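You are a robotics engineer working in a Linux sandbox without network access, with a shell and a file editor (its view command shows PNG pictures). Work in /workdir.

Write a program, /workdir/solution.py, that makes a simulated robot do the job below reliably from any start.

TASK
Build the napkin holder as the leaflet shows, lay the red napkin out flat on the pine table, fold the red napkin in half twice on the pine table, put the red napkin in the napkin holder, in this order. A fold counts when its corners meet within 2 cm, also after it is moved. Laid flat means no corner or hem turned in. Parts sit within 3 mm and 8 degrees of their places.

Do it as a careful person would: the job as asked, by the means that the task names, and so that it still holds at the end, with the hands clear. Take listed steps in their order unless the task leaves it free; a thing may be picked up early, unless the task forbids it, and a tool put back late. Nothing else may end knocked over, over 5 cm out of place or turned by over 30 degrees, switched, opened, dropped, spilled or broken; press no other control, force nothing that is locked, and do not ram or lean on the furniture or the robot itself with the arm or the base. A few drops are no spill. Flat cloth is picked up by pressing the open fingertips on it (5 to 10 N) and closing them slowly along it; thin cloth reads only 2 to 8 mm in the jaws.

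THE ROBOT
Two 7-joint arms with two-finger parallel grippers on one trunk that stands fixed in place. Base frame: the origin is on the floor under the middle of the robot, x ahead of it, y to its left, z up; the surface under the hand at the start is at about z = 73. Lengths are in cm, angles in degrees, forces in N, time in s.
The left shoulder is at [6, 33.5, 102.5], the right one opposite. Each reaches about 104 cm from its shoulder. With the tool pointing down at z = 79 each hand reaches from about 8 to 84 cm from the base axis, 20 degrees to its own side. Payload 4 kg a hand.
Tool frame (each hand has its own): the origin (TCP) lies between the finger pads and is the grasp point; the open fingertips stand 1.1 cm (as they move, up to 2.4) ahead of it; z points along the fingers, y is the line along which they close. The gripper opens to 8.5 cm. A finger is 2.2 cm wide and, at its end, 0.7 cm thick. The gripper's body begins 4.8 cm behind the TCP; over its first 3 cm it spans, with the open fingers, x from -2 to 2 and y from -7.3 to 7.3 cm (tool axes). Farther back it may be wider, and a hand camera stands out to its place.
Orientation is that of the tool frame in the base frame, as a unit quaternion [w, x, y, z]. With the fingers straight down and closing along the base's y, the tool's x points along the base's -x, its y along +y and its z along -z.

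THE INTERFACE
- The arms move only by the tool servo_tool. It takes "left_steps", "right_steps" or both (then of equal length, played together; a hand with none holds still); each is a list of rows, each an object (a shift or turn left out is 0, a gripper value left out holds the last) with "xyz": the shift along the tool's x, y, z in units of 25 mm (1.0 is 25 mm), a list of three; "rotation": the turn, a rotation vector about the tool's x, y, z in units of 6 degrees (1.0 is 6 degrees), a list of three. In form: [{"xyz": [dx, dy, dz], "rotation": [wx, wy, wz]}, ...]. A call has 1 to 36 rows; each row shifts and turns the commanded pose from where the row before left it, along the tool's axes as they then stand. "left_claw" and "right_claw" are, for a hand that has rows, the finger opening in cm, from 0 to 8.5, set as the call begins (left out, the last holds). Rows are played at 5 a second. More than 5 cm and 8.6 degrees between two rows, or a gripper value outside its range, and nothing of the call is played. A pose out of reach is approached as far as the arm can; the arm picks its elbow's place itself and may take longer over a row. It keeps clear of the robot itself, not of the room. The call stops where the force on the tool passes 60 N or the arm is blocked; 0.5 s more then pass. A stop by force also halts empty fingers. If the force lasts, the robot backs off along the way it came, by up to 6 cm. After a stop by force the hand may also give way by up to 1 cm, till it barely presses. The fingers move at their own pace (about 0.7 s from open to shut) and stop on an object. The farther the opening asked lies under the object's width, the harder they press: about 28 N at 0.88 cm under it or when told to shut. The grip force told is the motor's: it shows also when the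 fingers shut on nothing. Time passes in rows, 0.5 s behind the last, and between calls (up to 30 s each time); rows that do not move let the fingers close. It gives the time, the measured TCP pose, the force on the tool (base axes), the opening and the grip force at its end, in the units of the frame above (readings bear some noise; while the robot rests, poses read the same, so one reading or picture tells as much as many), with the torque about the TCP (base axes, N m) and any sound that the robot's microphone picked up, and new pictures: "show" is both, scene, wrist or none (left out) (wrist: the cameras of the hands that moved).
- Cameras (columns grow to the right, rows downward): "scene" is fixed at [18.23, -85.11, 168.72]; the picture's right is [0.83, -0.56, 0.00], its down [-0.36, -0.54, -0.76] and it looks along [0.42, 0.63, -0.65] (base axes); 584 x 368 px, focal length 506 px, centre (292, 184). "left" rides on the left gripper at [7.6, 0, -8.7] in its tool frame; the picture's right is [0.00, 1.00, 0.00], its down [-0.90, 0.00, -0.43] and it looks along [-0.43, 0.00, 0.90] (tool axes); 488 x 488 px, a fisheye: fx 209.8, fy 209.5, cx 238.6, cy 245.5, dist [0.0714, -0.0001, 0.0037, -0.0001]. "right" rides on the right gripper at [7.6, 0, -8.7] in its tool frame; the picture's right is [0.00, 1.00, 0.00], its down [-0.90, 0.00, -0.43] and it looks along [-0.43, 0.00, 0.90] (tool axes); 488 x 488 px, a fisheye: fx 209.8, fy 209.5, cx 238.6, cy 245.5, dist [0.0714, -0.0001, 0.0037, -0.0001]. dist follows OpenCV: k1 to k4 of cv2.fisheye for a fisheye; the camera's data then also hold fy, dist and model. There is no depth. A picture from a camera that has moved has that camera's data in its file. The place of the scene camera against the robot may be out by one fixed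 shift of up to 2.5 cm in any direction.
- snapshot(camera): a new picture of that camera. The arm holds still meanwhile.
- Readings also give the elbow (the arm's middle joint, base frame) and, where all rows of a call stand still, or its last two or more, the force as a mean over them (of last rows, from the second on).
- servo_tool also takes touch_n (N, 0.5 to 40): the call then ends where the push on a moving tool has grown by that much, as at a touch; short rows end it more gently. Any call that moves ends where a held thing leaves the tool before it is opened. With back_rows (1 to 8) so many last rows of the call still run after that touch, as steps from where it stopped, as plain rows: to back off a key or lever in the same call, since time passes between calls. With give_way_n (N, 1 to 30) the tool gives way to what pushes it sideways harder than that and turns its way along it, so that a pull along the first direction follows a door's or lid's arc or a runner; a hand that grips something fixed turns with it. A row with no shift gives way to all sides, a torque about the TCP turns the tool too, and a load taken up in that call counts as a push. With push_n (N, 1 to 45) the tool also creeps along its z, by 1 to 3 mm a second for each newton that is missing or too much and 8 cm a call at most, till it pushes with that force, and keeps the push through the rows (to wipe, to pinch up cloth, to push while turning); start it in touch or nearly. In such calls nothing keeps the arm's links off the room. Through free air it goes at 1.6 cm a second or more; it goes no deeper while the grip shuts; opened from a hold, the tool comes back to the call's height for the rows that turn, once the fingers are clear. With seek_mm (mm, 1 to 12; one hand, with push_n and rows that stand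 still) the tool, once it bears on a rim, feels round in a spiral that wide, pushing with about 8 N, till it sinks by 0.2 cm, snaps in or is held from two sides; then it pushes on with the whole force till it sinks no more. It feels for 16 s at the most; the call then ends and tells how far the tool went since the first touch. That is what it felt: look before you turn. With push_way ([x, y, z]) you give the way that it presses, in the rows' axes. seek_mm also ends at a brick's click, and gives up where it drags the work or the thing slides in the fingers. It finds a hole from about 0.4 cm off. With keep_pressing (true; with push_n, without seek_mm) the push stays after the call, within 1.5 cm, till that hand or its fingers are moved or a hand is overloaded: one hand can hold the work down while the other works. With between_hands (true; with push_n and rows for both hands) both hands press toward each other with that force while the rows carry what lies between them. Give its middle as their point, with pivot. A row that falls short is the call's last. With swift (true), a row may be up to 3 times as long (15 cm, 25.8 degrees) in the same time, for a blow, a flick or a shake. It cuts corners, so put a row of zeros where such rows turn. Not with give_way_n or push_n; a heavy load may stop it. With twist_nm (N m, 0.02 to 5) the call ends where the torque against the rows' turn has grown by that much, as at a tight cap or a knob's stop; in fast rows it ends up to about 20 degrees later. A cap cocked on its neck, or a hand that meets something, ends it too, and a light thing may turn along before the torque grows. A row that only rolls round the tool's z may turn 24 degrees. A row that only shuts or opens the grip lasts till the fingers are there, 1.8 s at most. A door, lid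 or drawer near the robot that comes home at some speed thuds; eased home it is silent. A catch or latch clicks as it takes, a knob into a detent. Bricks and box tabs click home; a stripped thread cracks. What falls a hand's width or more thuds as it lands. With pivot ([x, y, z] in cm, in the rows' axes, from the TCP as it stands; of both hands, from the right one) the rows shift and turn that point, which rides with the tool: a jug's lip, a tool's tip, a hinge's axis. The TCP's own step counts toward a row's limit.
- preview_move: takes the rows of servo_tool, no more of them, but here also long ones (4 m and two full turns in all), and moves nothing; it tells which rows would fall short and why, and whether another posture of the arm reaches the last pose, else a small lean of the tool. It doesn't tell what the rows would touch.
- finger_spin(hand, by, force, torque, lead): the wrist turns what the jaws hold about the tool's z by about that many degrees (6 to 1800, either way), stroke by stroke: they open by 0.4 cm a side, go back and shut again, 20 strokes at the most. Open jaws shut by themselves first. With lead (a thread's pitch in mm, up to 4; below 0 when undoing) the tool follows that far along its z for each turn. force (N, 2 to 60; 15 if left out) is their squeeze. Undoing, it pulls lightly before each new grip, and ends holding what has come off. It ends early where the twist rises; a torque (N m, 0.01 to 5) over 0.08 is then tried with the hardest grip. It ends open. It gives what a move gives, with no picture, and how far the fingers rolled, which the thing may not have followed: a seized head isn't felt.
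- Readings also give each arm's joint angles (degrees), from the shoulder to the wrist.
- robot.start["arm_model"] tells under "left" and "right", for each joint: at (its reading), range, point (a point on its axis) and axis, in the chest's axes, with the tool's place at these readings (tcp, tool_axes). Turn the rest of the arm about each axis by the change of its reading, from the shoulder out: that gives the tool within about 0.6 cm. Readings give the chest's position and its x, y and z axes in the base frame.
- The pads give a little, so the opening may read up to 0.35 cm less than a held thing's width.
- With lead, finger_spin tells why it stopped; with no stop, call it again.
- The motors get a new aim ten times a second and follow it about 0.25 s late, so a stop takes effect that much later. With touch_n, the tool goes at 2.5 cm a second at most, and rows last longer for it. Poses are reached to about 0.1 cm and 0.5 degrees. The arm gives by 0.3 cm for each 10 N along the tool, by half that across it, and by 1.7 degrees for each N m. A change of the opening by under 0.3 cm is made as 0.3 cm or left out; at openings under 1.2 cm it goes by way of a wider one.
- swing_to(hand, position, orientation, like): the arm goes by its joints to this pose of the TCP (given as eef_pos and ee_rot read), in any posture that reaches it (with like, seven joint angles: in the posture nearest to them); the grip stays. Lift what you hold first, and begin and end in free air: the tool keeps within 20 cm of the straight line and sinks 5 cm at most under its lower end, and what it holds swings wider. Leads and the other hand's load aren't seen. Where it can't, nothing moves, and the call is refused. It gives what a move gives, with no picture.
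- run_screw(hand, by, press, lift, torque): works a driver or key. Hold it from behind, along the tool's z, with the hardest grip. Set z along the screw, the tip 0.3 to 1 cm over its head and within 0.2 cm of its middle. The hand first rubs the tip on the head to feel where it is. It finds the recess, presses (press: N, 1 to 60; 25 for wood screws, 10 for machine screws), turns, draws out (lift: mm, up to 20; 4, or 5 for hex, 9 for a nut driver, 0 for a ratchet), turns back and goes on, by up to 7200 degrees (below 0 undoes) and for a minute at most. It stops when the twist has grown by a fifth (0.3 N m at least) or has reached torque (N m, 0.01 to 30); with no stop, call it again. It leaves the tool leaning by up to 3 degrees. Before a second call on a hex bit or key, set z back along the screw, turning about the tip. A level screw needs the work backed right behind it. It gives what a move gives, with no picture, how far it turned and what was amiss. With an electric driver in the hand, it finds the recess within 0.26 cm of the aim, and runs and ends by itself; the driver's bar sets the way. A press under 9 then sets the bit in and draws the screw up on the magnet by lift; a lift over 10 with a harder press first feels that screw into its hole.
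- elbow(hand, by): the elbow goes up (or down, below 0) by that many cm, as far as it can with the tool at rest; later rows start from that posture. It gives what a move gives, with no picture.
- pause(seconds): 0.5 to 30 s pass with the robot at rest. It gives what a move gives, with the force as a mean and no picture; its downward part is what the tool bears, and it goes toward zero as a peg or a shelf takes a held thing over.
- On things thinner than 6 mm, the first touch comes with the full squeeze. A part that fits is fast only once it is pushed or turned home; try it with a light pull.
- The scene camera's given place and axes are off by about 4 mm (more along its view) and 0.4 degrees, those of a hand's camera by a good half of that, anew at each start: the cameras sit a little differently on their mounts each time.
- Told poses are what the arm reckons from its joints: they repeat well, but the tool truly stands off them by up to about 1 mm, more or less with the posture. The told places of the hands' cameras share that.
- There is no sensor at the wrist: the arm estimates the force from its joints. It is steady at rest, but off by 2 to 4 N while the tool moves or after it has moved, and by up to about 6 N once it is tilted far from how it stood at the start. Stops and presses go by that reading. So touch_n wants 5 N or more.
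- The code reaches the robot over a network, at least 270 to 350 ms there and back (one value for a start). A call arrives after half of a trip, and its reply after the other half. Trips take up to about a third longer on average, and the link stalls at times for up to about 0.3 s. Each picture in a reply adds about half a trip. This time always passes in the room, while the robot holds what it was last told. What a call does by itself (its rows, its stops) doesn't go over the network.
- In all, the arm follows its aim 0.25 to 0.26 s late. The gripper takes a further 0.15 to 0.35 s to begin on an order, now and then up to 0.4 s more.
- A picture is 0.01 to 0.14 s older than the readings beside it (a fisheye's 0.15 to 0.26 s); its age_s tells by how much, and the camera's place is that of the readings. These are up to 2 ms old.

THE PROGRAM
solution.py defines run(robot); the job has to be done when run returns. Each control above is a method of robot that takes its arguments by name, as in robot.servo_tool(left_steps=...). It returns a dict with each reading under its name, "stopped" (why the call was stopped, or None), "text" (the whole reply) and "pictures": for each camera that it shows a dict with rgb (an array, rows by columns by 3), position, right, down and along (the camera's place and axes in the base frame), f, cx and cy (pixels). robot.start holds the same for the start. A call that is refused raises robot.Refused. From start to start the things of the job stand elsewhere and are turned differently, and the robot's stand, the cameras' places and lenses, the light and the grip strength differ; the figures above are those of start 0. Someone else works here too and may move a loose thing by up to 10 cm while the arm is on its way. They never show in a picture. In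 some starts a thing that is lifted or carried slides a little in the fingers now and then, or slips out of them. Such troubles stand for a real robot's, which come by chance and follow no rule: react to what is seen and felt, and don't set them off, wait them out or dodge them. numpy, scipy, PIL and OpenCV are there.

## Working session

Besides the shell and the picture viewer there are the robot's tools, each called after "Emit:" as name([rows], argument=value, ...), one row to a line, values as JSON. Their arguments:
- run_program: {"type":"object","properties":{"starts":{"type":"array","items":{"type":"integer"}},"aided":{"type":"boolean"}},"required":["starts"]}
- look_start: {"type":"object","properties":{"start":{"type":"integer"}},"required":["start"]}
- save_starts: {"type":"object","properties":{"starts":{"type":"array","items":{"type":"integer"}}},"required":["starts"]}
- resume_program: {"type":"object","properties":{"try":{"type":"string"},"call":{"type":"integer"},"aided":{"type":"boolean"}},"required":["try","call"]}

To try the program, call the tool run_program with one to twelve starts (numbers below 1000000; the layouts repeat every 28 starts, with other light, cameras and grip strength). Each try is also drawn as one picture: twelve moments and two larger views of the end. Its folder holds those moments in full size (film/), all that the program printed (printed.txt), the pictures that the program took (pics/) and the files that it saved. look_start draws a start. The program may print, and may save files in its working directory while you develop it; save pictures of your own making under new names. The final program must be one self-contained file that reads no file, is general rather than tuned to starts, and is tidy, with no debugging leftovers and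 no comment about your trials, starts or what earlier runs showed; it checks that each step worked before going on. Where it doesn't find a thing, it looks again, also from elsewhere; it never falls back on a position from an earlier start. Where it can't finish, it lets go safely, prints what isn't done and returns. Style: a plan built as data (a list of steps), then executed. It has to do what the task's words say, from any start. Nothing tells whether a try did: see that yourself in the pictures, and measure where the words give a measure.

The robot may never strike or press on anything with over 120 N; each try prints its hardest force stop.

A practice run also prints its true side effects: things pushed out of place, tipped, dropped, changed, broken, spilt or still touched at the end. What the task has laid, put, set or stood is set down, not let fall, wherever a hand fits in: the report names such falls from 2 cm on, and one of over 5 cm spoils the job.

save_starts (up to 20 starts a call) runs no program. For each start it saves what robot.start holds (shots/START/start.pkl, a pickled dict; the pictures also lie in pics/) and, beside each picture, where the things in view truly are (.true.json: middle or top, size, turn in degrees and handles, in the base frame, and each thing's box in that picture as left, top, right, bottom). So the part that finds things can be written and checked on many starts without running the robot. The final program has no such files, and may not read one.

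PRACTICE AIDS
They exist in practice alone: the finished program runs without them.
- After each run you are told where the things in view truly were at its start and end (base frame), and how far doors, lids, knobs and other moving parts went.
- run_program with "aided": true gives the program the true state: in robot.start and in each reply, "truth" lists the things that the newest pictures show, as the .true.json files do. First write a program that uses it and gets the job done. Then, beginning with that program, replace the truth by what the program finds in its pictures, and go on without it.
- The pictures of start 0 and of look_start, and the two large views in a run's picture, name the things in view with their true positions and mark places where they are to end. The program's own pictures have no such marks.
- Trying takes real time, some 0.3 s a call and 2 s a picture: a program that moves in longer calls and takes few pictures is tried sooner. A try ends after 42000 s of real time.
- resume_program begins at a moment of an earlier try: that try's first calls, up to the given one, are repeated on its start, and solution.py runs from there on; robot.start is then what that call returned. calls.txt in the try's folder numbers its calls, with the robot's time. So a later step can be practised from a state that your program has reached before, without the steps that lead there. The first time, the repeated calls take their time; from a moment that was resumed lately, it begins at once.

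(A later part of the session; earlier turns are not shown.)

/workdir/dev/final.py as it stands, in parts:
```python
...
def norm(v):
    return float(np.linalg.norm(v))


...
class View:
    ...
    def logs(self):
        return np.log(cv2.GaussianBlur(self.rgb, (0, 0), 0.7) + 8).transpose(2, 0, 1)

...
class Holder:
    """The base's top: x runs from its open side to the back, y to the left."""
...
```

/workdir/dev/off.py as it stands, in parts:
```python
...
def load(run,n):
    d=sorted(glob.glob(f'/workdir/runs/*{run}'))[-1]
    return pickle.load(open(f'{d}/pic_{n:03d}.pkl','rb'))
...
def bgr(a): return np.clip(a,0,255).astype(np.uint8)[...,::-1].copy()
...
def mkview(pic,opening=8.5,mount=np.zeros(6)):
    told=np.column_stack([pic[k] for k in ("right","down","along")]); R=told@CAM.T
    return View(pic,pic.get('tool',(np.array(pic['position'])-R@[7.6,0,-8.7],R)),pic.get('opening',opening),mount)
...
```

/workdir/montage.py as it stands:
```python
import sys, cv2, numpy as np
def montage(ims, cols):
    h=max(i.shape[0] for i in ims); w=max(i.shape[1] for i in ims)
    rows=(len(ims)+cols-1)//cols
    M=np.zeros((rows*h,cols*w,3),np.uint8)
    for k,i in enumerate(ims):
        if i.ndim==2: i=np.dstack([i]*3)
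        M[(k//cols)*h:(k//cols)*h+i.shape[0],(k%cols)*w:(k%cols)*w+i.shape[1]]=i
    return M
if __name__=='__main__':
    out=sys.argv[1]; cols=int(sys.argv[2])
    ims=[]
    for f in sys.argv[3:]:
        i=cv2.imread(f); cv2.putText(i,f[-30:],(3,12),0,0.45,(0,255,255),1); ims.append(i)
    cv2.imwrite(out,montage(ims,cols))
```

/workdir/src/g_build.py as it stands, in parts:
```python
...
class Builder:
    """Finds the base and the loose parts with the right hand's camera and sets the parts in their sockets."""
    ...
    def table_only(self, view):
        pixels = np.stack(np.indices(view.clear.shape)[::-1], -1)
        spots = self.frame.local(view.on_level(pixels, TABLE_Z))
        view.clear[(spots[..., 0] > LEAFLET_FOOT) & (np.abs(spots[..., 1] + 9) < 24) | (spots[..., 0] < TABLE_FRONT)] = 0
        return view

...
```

```bash
cd /workdir && cat src/d_holder.py; cat dev/show.py dev/t_white.py dev/mk_close.py
```

```text
# ---------------------------------------------------------------- finding the holder's base

HOLDER_TOP = 75.8
HOLDER_HALF = 13.2
SOCKET_OFFSET = 11.2
SOCKET_DEPTH = 0.8
SLOT_HALF = (5.05, 0.73)
HOLE_RADIUS = 1.27
SLOTS = {"back": (1, 0), "left": (0, 1), "right": (0, -1)}
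HOLES = {"back left": (1, 1), "back right": (1, -1), "front left": (-1, 1), "front right": (-1, -1)}


@dataclass
class Holder:
    """The base's top: x runs from its open side to the back, y to the left."""
    middle: np.ndarray
    yaw: float

    def point(self, x, y, z=HOLDER_TOP):
        return at(self.middle, z) + x * toward(self.yaw) + y * toward(self.yaw + 90)

    def local(self, p):
        return ((np.asarray(p)[..., :2] - self.middle) @ turn(UP, self.yaw)[:2, :2])

    def socket(self, name):
        return self.point(*SOCKET_OFFSET * np.array({**SLOTS, **HOLES}[name]))


def holder_edges():
    """Points on the edges of the base's top, their normals toward the top's bright wood, and what they outline."""
    edges, names = [], []

    def rectangle(name, middle, half, side):
        for axis, sign in itertools.product((0, 1), (-1, 1)):
            normal, along = sign * np.eye(2)[axis], np.eye(2)[1 - axis]
            span = half[1 - axis] - 0.3
            for s in np.linspace(-span, span, max(4, int(span / 0.3))):
                edges.append(np.r_[middle + normal * half[axis] + along * s, side * normal])
                names.append(name)

    rectangle("base", np.zeros(2), (HOLDER_HALF, HOLDER_HALF), -1)
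    for name, (x, y) in SLOTS.items():
        rectangle(name, SOCKET_OFFSET * np.array([x, y]), SLOT_HALF[::-1] if x else SLOT_HALF, 1)
    for (name, place), angle in itertools.product(HOLES.items(), range(0, 360, 12)):
        normal = toward(angle)[:2]
        edges.append(np.r_[SOCKET_OFFSET * np.array(place) + HOLE_RADIUS * normal, normal])
        names.append(name)
    return *np.pad(np.reshape(edges, (-1, 2, 2)), ((0, 0), (0, 0), (0, 1))).transpose(1, 0, 2), np.array(names)


EDGE_POINTS, EDGE_NORMALS, EDGE_NAMES = holder_edges()


def placed_edges(holder):
    R = turn(UP, holder.yaw)
    return EDGE_POINTS @ R.T + holder.point(0, 0), EDGE_NORMALS @ R.T


def search_holder(view, around, reach, filled=()):
    """The place within `reach` of a point at which the base's edges match the picture best."""
    grid, kernel = Grid(around, reach + 20, 0.3), Grid((0, 0), 19.5, 0.3)
    points = grid.points(HOLDER_TOP)
    slopes = np.array(np.gradient(cv2.GaussianBlur(view.sample(view.shade, points), (0, 0), 1.0)))
    slopes *= view.sample(view.clear, points) / (np.hypot(*slopes) + 0.04)
    bare, best = ~np.isin(EDGE_NAMES, filled), (-np.inf, None)
    for yaw in np.arange(-40, 41, 1.5):
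        edge, normals = (values[bare] for values in placed_edges(Holder(np.zeros(2), yaw)))
        weights = np.zeros((2,) + kernel.shape, np.float32)
        weights[(slice(None), *np.rint(kernel.cells(edge)).astype(int).T)] = normals[:, :2].T
        score = sum(cv2.matchTemplate(slope, weight, cv2.TM_CCORR) for slope, weight in zip(slopes, weights))
        cell = np.unravel_index(score.argmax(), score.shape)
        if score[cell] > best[0]:
            best = (score[cell], Holder(grid.xy(cell) - kernel.corner, yaw))
    return best[1]


def seen_edges(view, holder, reach, filled):
    """Which edge points show within `reach` of where they are expected, at which pixels, and which are in sight."""
    points, normals = placed_edges(holder)
    offsets = np.arange(-reach, reach + 0.01, 0.03)
    lines = points[:, None] + offsets[:, None] * normals[:, None]
    rise = ndimage.gaussian_filter1d(view.sample(view.shade, lines), 2, order=1, mode="nearest") / 0.03
    peak = rise.argmax(1)
    clear = (view.sample(view.clear, lines).min(1) > 0.9) & ~np.isin(EDGE_NAMES, filled)
    found = np.flatnonzero(clear & (rise.max(1) > 0.3) & (peak > 1) & (peak < len(offsets) - 2))
    return found, view.project(lines[found, peak[found]]), np.flatnonzero(clear)


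def fit_holder(views, holder, filled=(), calibrate=False, judged=EDGE_NAMES):
    """The base's refined place and the share of the judged edges that fit; can also correct the camera's mount."""
    def misses(x):
        points, normals = placed_edges(Holder(x[:2], x[2]))
        if calibrate:
            for view in views:
                view.set_mount(x[3:])
        return np.concatenate([np.sum((view.on_level(pixels, HOLDER_TOP) - points[found]) * normals[found], 1)
                               for view, (found, pixels, _) in zip(views, seen)] + [(x - prior) * firmness])

    x = prior = np.r_[holder.middle, holder.yaw, views[0].mount if calibrate else []]
    firmness = np.array([0.1, 0.1, 0.05] + [0.15] * 6)[:len(x)]
    for reach in (0.9, 0.5, 0.3):
        seen = [seen_edges(view, Holder(x[:2], x[2]), reach, filled) for view in views]
        x = optimize.least_squares(misses, x, loss="cauchy", f_scale=reach / 6).x
    found, in_sight = (np.isin(EDGE_NAMES[np.concatenate([edges[k] for edges in seen])], judged) for k in (0, 2))
    return Holder(x[:2], x[2]), np.sum(found & (np.abs(misses(x)[:len(found)]) < 0.1)) / max(in_sight.sum(), 20)
# show.py RUN|last cols scale n1 n2 ... : montage of the pictures of those calls
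import sys,glob,pickle,cv2,numpy as np
sys.path.insert(0,'/workdir'); from montage import montage
run=sorted(glob.glob('/workdir/runs/*'+(sys.argv[1] if sys.argv[1]!='last' else '')+'*'))[-1]
cols=int(sys.argv[2]); sc=float(sys.argv[3]); ims=[]
fs=sorted(glob.glob(run+'/pic_*.pkl'))
want=sys.argv[4:]
for f in fs:
    n=int(f[-7:-4])
    if want and not any((int(w.split('-')[0])<=n<=int(w.split('-')[-1])) for w in want): continue
    for c,p in pickle.load(open(f,'rb'))[0].items():
        i=cv2.resize(p['rgb'][...,::-1],None,fx=sc,fy=sc,interpolation=cv2.INTER_AREA if sc<1 else cv2.INTER_CUBIC); cv2.putText(i,f'{n} {c}',(3,14),0,0.5,(0,255,255),1); ims.append(i)
cv2.imwrite('/workdir/v/a.png',montage(ims,cols)); print(run,len(ims))
exec(open('/workdir/dev/off.py').read())
import re,os
from multiprocessing import Pool
cv2.setNumThreads(1)
C=pickle.load(open('dev/close.pkl','rb'))
def base(v):
    red, blue, seen = v.true_red, v.logs[2], v.clear > 0.5
    tint = np.float32(blue - red + 0.15 * np.minimum(red, np.percentile(red[seen], 40)))
    usable = (cv2.dilate(v.any_green, disc(1)) < 0.6) & seen
    smooth = cv2.GaussianBlur(tint, (0, 0), 1.5)
    crest = cv2.dilate(np.where(usable, smooth, np.float32(-9)), disc(7))
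    ground = np.where(usable, cv2.erode(crest, disc(7)), np.float32(9))
    ground = cv2.dilate(cv2.erode(ground, disc(30)), disc(30))
    return tint,usable,smooth,crest,ground
def w0(v,b):
    tint,usable,smooth,crest,ground=b
    return np.clip((tint - ground - 0.03) / np.clip(crest - ground - 0.05, 0.13, 0.18), 0, 1) * usable
def wide(k,r=18):
    def f(v,b):
        tint,usable,smooth,crest,ground=b
        inner=cv2.erode(np.uint8(usable),disc(4))>0
        top=cv2.dilate(np.where(inner,cv2.GaussianBlur(tint,(0,0),2.0),np.float32(-9)),disc(r+7))
        ground=np.maximum(ground,top-k)
        return np.clip((tint - ground - 0.03) / np.clip(crest - ground - 0.05, 0.13, 0.18), 0, 1) * usable
    return f
V={'old':w0,'k.30':wide(.30),'k.25':wide(.25)}
exec(open('dev/white_variants.py').read()) if os.path.exists('dev/white_variants.py') else None
def case(c):
    run,ns,M,l=c
    try:
        ds=[load(run,n) for n in ns]; t=ds[-1][1]
        vs=[mkview(d[0]['right'],8.5,M) for d in ds]
    except Exception as e: return None
    p,R=vs[-1].tool; tgt=p+R[:,2]*(p[2]-76)/-R[2,2]+2*R[:,0]
    al=named(t,'fence')+named(t,'tree')
    if not al: return None
    b=min(al,key=lambda x:norm(np.array(x['centre'][:2])-tgt[:2]))
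    if 'fence' not in b['name'] or b['tilt']>5 or norm(np.array(b['centre'][:2])-tgt[:2])>5: return None
    up=Part(FENCE,np.array(b['centre'])-(0,0,2.1),turn(UP,b['yaw'])); bs=[base(v) for v in vs]; res={}
    sup=min(SUPPORTS,key=lambda s:abs(s-up.foot[2]))
    for k,f in V.items():
        for v,bb in zip(vs,bs): v.__dict__['white']=np.float32(f(v,bb))
        a=fit_part(vs,up.moved(np.array([.3,.3,0])),(),LEVEL_WAYS)
        ly=max(fit_part(vs,resting(FENCE,97,b['yaw']+m,up.middle,sup),(),LEVEL_WAYS).match for m in (0,180))
        e=(a.foot-up.foot)@up.axes
        res[k]=(a.match,a.match-ly,abs(e[0]),abs(e[1]))
    return run,ns,res
if __name__=='__main__':
    last={}
    for c in C: last[c[0].split('_')[1]]=c[0]
    C=[c for c in C if c[0]>'05' and not (c[0]=='072_start1112' and c[1][0]>204) and last[c[0].split('_')[1]]==c[0] and not (c[0]=='069_start1086' and c[1][0]>124)]
    with Pool(2) as P: R=[r for r in P.map(case,C) if r]
    print(len(C),len(R))
    for k in V:
        A=np.array([r[2][k] for r in R])
        print(k,'match',np.round(np.percentile(A[:,0],(0,5,20,50)),2),'margin',np.round(np.percentile(A[:,1],(0,5,20,50)),2),'ex',np.round(np.percentile(A[:,2],(50,90,100)),2),'ey',np.round(np.percentile(A[:,3],(50,90,100)),2))
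        print('   worst',[(r[0][-6:],r[1][0],round(r[2][k][0],2),round(r[2][k][1],2)) for r in sorted(R,key=lambda r:r[2][k][0])[:7]])
exec(open('/workdir/dev/off.py').read())
import re,os
out=[]
for f in sorted(glob.glob('runs/*/log.txt')):
    d=os.path.dirname(f); L=open(f).read().split('\n')
    M=None; n=0; seenm=0
    for prev,l in zip(L,L[1:]):
        m=re.match(r'(\d+) ',l)
        if m: n=int(m.group(1))
        if '>> find holder' in l:
            g=re.findall(r'\[([^\]]*)\]',l)
            if g and len(g[0].split())==6: M=np.array([float(x) for x in g[0].split()])
        if ('>> close [' in l or re.search('stands (back|left|right) \[',l) and '>> inspect' in prev) and M is not None:
            ns=sorted(int(x[-7:-4]) for x in glob.glob(d+'/pic_*.pkl') if x[-7:-4].isdigit())
            ns=[k for k in ns if k<=n+1][-2:]
            out.append((os.path.basename(d),ns,M,l.strip()))
pickle.dump(out,open('dev/close.pkl','wb')); print(len(out),len({o[0].split('_')[1] for o in out}))
```

```bash
cd /workdir && cat > /tmp/a.py <<'E'
exec(open('/workdir/dev/off.py').read())
M=np.array([0.15,-0.06,-0.21,-0.07,0.21,0.12]); ims=[]
for n in (42,44):
    d=load('073_start1112',n); v=mkview(d[0]['right'],8.5,M)
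    ims+=[cv2.resize(bgr(v.rgb),None,fx=1.5,fy=1.5), cv2.resize(cv2.cvtColor(np.uint8(v.white*255),cv2.COLOR_GRAY2BGR),None,fx=1.5,fy=1.5)]
cv2.imwrite('v/a.png',montage(ims,2))
E
python /tmp/a.py
```

```text
(no output)
```

View /workdir/v/a.png

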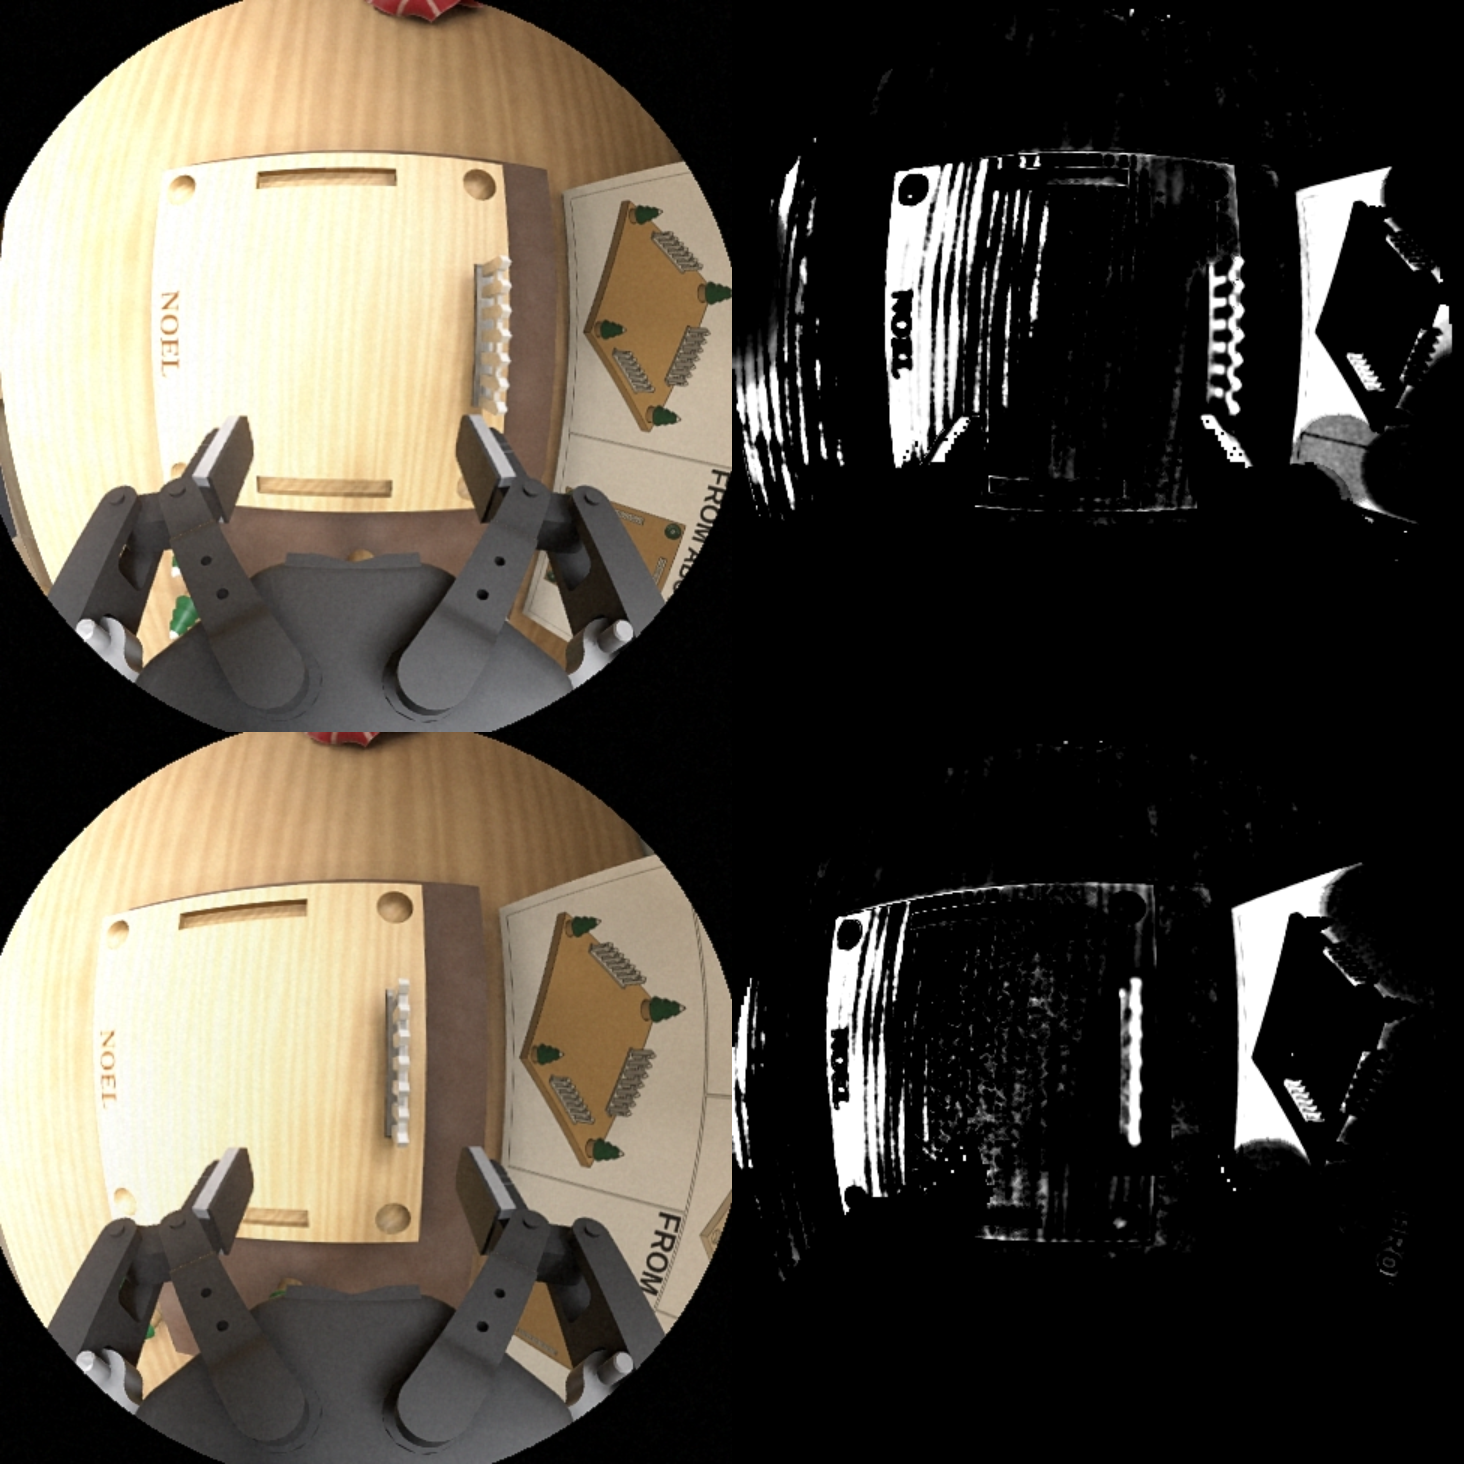

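```bash
cd /workdir && cat > /tmp/a.py <<'E'
exec(open('/workdir/dev/off.py').read())
M=np.array([0.15,-0.06,-0.21,-0.07,0.21,0.12]); ims=[]; vs=[]
b=Builder(None); b.frame=Holder(np.array([70.73,-9.77]),5)
for n in (42,44):
    d=load('073_start1112',n); v=b.table_only(mkview(d[0]['right'],8.5,M)); vs.append(v)
    c=np.s_[130:320,220:400]
    red, blue, seen = v.true_red, v.logs[2], v.clear > 0.5
    tint = np.float32(blue - red + 0.15 * np.minimum(red, np.percentile(red[seen], 40)))
    ims+=[cv2.resize(x,None,fx=2.5,fy=2.5) for x in (bgr(v.rgb)[c], cv2.cvtColor(np.uint8(v.white*255),cv2.COLOR_GRAY2BGR)[c], cv2.applyColorMap(np.uint8(np.clip(tint,0,1)*255),cv2.COLORMAP_JET)[c])]
    print(np.round(tint[220,300:360:2] if n==42 else tint[220,245:305:2],2))
cv2.imwrite('v/a.png',montage(ims,3))
E
python /tmp/a.py
```

```text
[0.44 0.44 0.42 0.35 0.36 0.34 0.3  0.26 0.26 0.55 0.56 0.5  0.49 0.47
 0.43 0.41 0.53 0.67 0.75 0.68 0.47 0.37 0.38 0.35 0.35 0.34 0.33 0.33
 0.34 0.35]
[0.33 0.3  0.32 0.29 0.23 0.2  0.27 0.49 0.5  0.51 0.57 0.73 0.75 0.72
 0.54 0.41 0.4  0.4  0.4  0.39 0.31 0.36 0.35 0.37 0.36 0.35 0.34 0.34
 0.34 0.32]
```

View /workdir/v/a.png

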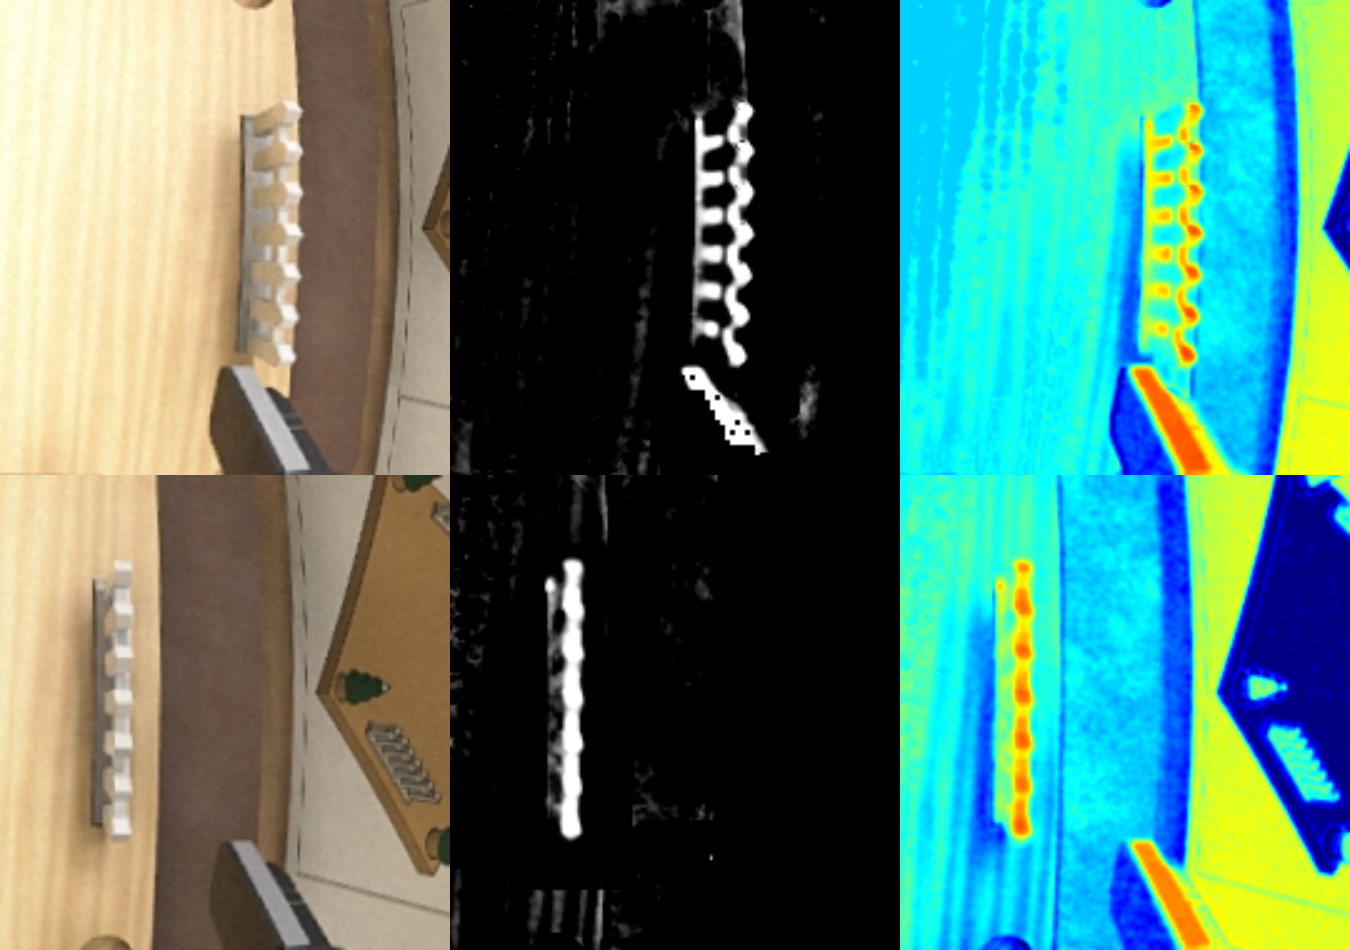

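```bash
cd /workdir && cat > /tmp/a.py <<'E'
import glob,re,numpy as np
R=[]
for f in sorted(glob.glob('runs/0[5-9]*/log.txt')):
    L=open(f).read().split('\n')
    for p,l in zip(L,L[1:]):
        m=re.search(r'stands (back|left|right|\w+ \w+) \[([^\]]*)\] (\S+) (\S+) (\S+)',l)
        if m: R.append((f[5:-8],m.group(1),'inspect' in p,np.linalg.norm([float(x) for x in m.group(2).split()]),*map(float,m.groups()[2:])))
for kind in (0,1):
  for close in (1,0):
    S=[r for r in R if (' ' in r[1])==kind and r[2]==close]; A=np.array([r[3:] for r in S])
    print('tree' if kind else 'fence','close' if close else 'far',len(S),'d',np.round(np.percentile(A[:,0],(50,95,99,100)),2),'m',np.round(np.percentile(A[:,1],(0,1,5,50)),2))
    for r in S:
        if r[3]>0.55 or r[4]<(0.66 if kind else 0.42) or (r[5]>=8 and r[6]>r[4]+(0.06 if kind else 0.02)): print('   ',r[0],r[1],round(r[3],2),*r[4:])
E
python /tmp/a.py
```

```text
fence close 242 d [0.12 0.29 0.41 0.54] m [0.42 0.49 0.62 0.78]
    051_start1017 back 0.04 0.78 8.0 0.81
    073_start1112 back 0.42 0.46 9.0 0.5
fence far 261 d [0.32 1.95 2.62 3.58] m [0.16 0.19 0.27 0.63]
    051_start1005 back 0.79 0.44 50.0 0.45
    051_start1005 back 0.79 0.57 24.0 0.59
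    051_start1006 back 0.99 0.63 17.0 0.63
    051_start1006 right 0.3 0.5 11.0 0.53
    051_start1006 back 1.04 0.65 11.0 0.65
    051_start1007 back 0.5 0.61 8.0 0.69
    051_start1007 back 0.63 0.64 2.0 0.65
    051_start1008 back 1.26 0.63 31.0 0.71
    051_start1008 left 0.28 0.73 12.0 0.77
    051_start1008 right 0.19 0.69 10.0 0.74
    051_start1009 back 1.21 0.61 33.0 0.66
    051_start1009 back 1.15 0.63 42.0 0.71
    051_start1010 back 0.14 0.17 74.0 0.27
    051_start1010 back 0.0 0.16 67.0 0.24
    051_start1011 back 2.17 0.46 69.0 0.52
    051_start1012 back 1.45 0.52 48.0 0.59
    051_start1012 back 1.25 0.57 55.0 0.63
    051_start1015 back 1.18 0.59 28.0 0.66
    051_start1015 right 0.25 0.63 9.0 0.68
    051_start1017 back 0.26 0.27 75.0 0.49
    051_start1017 back 0.26 0.26 83.0 0.53
    051_start1019 back 1.06 0.32 50.0 0.35
    051_start1019 left 0.58 0.62 6.0 0.62
    051_start1019 back 1.31 0.32 71.0 0.41
    051_start1021 back 0.59 0.43 10.0 0.42
    051_start1021 back 0.51 0.49 11.0 0.53
    069_start1064 back 0.79 0.65 69.0 0.69
    069_start1064 back 0.89 0.64 60.0 0.7
    069_start1067 back 1.16 0.57 44.0 0.62
    069_start1067 back 1.02 0.65 33.0 0.66
    069_start1072 back 1.07 0.59 39.0 0.65
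    069_start1074 back 0.95 0.66 38.0 0.68
    069_start1074 left 0.24 0.71 10.0 0.74
    069_start1074 back 0.93 0.66 36.0 0.68
    069_start1074 left 0.25 0.75 9.0 0.81
    069_start1076 back 1.62 0.5 17.0 0.53
    069_start1076 back 1.43 0.54 47.0 0.61
    069_start1078 back 1.47 0.36 61.0 0.42
    069_start1078 back 1.39 0.4 52.0 0.41
    069_start1080 back 1.62 0.44 33.0 0.48
    069_start1080 left 0.67 0.65 4.0 0.66
    069_start1080 back 2.4 0.47 17.0 0.5
    069_start1082 back 1.59 0.4 52.0 0.4
    069_start1084 back 0.62 0.56 7.0 0.58
    069_start1084 back 0.67 0.56 9.0 0.59
    069_start1087 back 1.18 0.55 46.0 0.64
    069_start1087 right 0.08 0.4 14.0 0.46
    069_start1087 back 1.13 0.61 42.0 0.67
    069_start1087 right 0.14 0.44 14.0 0.49
    069_start1089 back 0.55 0.31 9.0 0.33
    069_start1089 back 0.55 0.3 56.0 0.38
    071_start1082 back 2.56 0.4 43.0 0.58
    071_start1082 left 0.56 0.43 17.0 0.38
    071_start1082 back 2.43 0.43 38.0 0.57
    071_start1086 back 0.84 0.28 34.0 0.29
    071_start1086 back 0.82 0.27 48.0 0.28
    071_start1101 back 0.47 0.22 72.0 0.45
    071_start1101 right 0.23 0.46 8.0 0.51
    071_start1101 right 0.24 0.48 8.0 0.53
    071_start1101 back 0.3 0.24 77.0 0.46
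    071_start1102 back 2.6 0.43 41.0 0.63
    071_start1102 back 2.45 0.47 39.0 0.65
    071_start1103 back 1.31 0.31 68.0 0.37
    071_start1103 back 1.38 0.36 76.0 0.45
    071_start1104 back 1.05 0.63 61.0 0.71
    071_start1104 right 0.32 0.53 8.0 0.56
    071_start1104 right 0.31 0.54 8.0 0.59
    071_start1104 back 1.06 0.65 63.0 0.73
    071_start1105 back 0.52 0.52 23.0 0.58
    071_start1105 right 0.14 0.65 12.0 0.69
    071_start1105 left 0.34 0.73 13.0 0.77
    071_start1105 back 0.44 0.71 14.0 0.79
    071_start1105 right 0.15 0.63 13.0 0.71
    071_start1106 back 2.63 0.41 40.0 0.54
    071_start1106 left 0.55 0.39 57.0 0.39
    071_start1106 back 2.54 0.47 9.0 0.48
    071_start1107 back 2.33 0.52 45.0 0.56
    071_start1107 left 0.21 0.75 9.0 0.78
    071_start1107 right 0.26 0.63 9.0 0.66
    071_start1107 left 0.19 0.76 10.0 0.8
    071_start1107 right 0.23 0.62 9.0 0.66
    071_start1107 back 1.95 0.54 47.0 0.6
    071_start1108 back 1.48 0.5 17.0 0.52
    071_start1108 back 1.21 0.56 53.0 0.64
    071_start1109 back 1.26 0.26 59.0 0.35
    071_start1109 back 1.04 0.22 60.0 0.25
    071_start1111 back 0.41 0.22 67.0 0.31
    071_start1111 back 0.51 0.21 80.0 0.38
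    072_start1113 back 1.26 0.39 44.0 0.48
    072_start1113 back 1.03 0.45 47.0 0.51
    072_start1115 back 1.15 0.28 59.0 0.32
    072_start1115 back 0.8 0.27 48.0 0.29
    072_start1116 back 2.46 0.4 17.0 0.58
    072_start1116 back 2.45 0.4 21.0 0.54
    072_start1117 back 0.5 0.36 34.0 0.33
    072_start1117 back 0.44 0.37 31.0 0.36
    072_start1118 back 1.03 0.6 59.0 0.68
    072_start1118 back 1.09 0.59 35.0 0.61
    072_start1119 back 1.02 0.44 46.0 0.5
    072_start1119 right 0.19 0.57 8.0 0.61
    072_start1119 back 0.77 0.39 50.0 0.39
    072_start1120 back 3.51 0.48 32.0 0.61
    072_start1120 left 0.62 0.6 0.0 0.59
    072_start1120 back 3.58 0.46 37.0 0.61
    072_start1121 back 1.27 0.59 28.0 0.62
    072_start1121 right 0.25 0.63 8.0 0.69
    072_start1121 back 1.1 0.65 24.0 0.67
    072_start1122 back 0.5 0.19 79.0 0.26
    072_start1122 left 0.64 0.47 18.0 0.45
    072_start1122 left 0.56 0.65 7.0 0.69
    072_start1122 back 0.62 0.19 76.0 0.2
    072_start1123 back 0.99 0.67 37.0 0.69
    072_start1123 right 0.21 0.71 8.0 0.78
    072_start1123 back 1.03 0.69 18.0 0.68
    072_start1124 back 1.14 0.58 57.0 0.67
    072_start1124 back 1.15 0.61 61.0 0.71
tree close 285 d [0.06 0.11 0.12 0.14] m [0.72 0.73 0.75 0.85]
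tree far 348 d [0.08 0.16 0.21 0.23] m [0.46 0.48 0.51 0.82]
    051_start1005 back left 0.15 0.61 0.0 0.63
    051_start1005 front right 0.14 0.51 2.0 0.54
    051_start1005 front right 0.15 0.51 1.0 0.54
    051_start1006 back left 0.08 0.64 3.0 0.65
    051_start1006 front right 0.04 0.52 2.0 0.55
    051_start1006 front right 0.04 0.52 1.0 0.55
    051_start1007 front right 0.08 0.51 0.0 0.54
    051_start1007 front right 0.12 0.52 1.0 0.54
    051_start1008 back left 0.07 0.52 3.0 0.54
    051_start1009 front right 0.05 0.52 3.0 0.53
    051_start1009 front right 0.02 0.52 3.0 0.53
    051_start1010 back left 0.07 0.55 2.0 0.56
    051_start1010 front right 0.12 0.62 3.0 0.64
    051_start1010 front right 0.1 0.62 3.0 0.63
    051_start1010 back left 0.11 0.56 4.0 0.56
    051_start1011 back left 0.09 0.62 0.0 0.62
    051_start1012 front right 0.11 0.53 2.0 0.54
    051_start1012 front right 0.08 0.52 2.0 0.54
    051_start1015 front right 0.08 0.51 2.0 0.54
    051_start1017 front right 0.09 0.53 2.0 0.54
    051_start1017 front right 0.05 0.53 2.0 0.54
    051_start1019 front right 0.03 0.51 1.0 0.54
    051_start1019 front right 0.09 0.52 1.0 0.54
    051_start1021 front right 0.1 0.49 2.0 0.54
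    051_start1021 front right 0.06 0.5 3.0 0.54
    069_start1064 back left 0.04 0.56 2.0 0.56
    069_start1064 front right 0.08 0.64 2.0 0.65
    069_start1064 back left 0.03 0.56 2.0 0.56
    069_start1067 back left 0.06 0.59 2.0 0.61
    069_start1067 front right 0.08 0.61 2.0 0.62
    069_start1067 front right 0.11 0.56 2.0 0.57
    069_start1067 back left 0.01 0.55 1.0 0.56
    069_start1072 front right 0.06 0.46 3.0 0.52
    069_start1074 front right 0.11 0.51 2.0 0.54
    069_start1074 back left 0.06 0.64 3.0 0.66
    069_start1074 front right 0.1 0.51 3.0 0.54
    069_start1076 front right 0.13 0.51 2.0 0.53
    069_start1076 back left 0.05 0.64 4.0 0.66
    069_start1076 front right 0.09 0.51 2.0 0.53
    069_start1078 front right 0.09 0.51 1.0 0.54
    069_start1078 front right 0.12 0.51 1.0 0.55
    069_start1080 back left 0.23 0.54 1.0 0.56
    069_start1080 front right 0.17 0.51 1.0 0.54
    069_start1080 back left 0.22 0.54 1.0 0.56
    069_start1080 front right 0.16 0.52 2.0 0.54
    069_start1082 front right 0.08 0.57 3.0 0.58
    069_start1087 back left 0.12 0.55 9.0 0.57
    069_start1087 front right 0.1 0.48 2.0 0.53
    069_start1087 back left 0.08 0.57 5.0 0.59
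    069_start1087 front right 0.15 0.48 2.0 0.53
    069_start1089 back left 0.11 0.54 2.0 0.56
    069_start1089 front right 0.11 0.52 2.0 0.54
    069_start1089 back left 0.08 0.54 1.0 0.56
    069_start1089 front right 0.11 0.52 1.0 0.54
    071_start1082 front right 0.12 0.52 2.0 0.54
    071_start1082 front right 0.07 0.52 3.0 0.53
    071_start1086 front right 0.07 0.52 2.0 0.54
    071_start1086 front right 0.09 0.53 2.0 0.54
    071_start1101 front right 0.05 0.52 1.0 0.55
    071_start1101 front right 0.07 0.53 2.0 0.55
    071_start1102 back left 0.09 0.62 2.0 0.62
    071_start1102 front right 0.09 0.54 1.0 0.55
    071_start1102 back left 0.03 0.63 2.0 0.63
    071_start1102 front right 0.09 0.56 2.0 0.56
    071_start1103 back left 0.14 0.64 5.0 0.65
    071_start1103 front right 0.07 0.53 2.0 0.54
    071_start1103 front right 0.07 0.53 1.0 0.54
    071_start1104 back left 0.04 0.54 1.0 0.55
    071_start1104 front right 0.06 0.54 3.0 0.55
    071_start1104 back left 0.06 0.62 2.0 0.62
    071_start1104 front right 0.05 0.52 2.0 0.55
    071_start1105 back left 0.08 0.54 11.0 0.56
    071_start1105 front right 0.07 0.5 2.0 0.54
    071_start1105 back left 0.05 0.54 9.0 0.56
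    071_start1105 front right 0.06 0.51 1.0 0.55
    071_start1106 front right 0.04 0.51 2.0 0.54
    071_start1106 front right 0.04 0.51 2.0 0.53
    071_start1107 back left 0.06 0.62 2.0 0.63
    071_start1107 front right 0.07 0.53 2.0 0.54
    071_start1107 back left 0.07 0.56 1.0 0.58
    071_start1107 front right 0.07 0.51 4.0 0.52
    071_start1108 front right 0.08 0.51 2.0 0.54
    071_start1108 front right 0.04 0.51 1.0 0.54
    071_start1109 back left 0.16 0.54 8.0 0.55
    071_start1109 front right 0.13 0.5 1.0 0.54
    071_start1109 back left 0.12 0.55 8.0 0.56
    071_start1109 front right 0.06 0.51 2.0 0.54
    071_start1111 front right 0.14 0.5 2.0 0.54
    071_start1111 front right 0.11 0.49 1.0 0.54
    072_start1113 front right 0.08 0.52 1.0 0.55
    072_start1113 front right 0.06 0.51 2.0 0.54
    072_start1115 front right 0.14 0.51 2.0 0.53
    072_start1115 front right 0.07 0.51 2.0 0.53
    072_start1116 back left 0.03 0.6 3.0 0.61
    072_start1116 front right 0.06 0.55 3.0 0.57
    072_start1116 back left 0.06 0.52 3.0 0.54
    072_start1116 front right 0.06 0.56 3.0 0.58
    072_start1117 front right 0.13 0.52 1.0 0.54
    072_start1117 front right 0.12 0.52 1.0 0.54
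    072_start1118 front right 0.0 0.51 2.0 0.54
    072_start1118 front right 0.06 0.52 1.0 0.55
    072_start1119 front right 0.12 0.46 1.0 0.53
    072_start1119 front right 0.11 0.46 3.0 0.52
    072_start1120 front right 0.1 0.56 4.0 0.57
    072_start1120 front right 0.14 0.56 4.0 0.56
    072_start1121 back left 0.14 0.55 0.0 0.56
    072_start1121 front right 0.07 0.58 4.0 0.59
    072_start1121 back left 0.02 0.52 1.0 0.54
    072_start1121 front right 0.04 0.62 3.0 0.63
    072_start1122 back left 0.08 0.54 3.0 0.56
    072_start1122 back left 0.12 0.55 3.0 0.56
    072_start1123 back left 0.04 0.53 1.0 0.55
    072_start1123 front right 0.06 0.59 3.0 0.61
    072_start1123 back left 0.06 0.53 1.0 0.56
    072_start1123 front right 0.12 0.65 4.0 0.67
    072_start1124 front right 0.17 0.51 3.0 0.54
    072_start1124 front right 0.13 0.52 3.0 0.54
```

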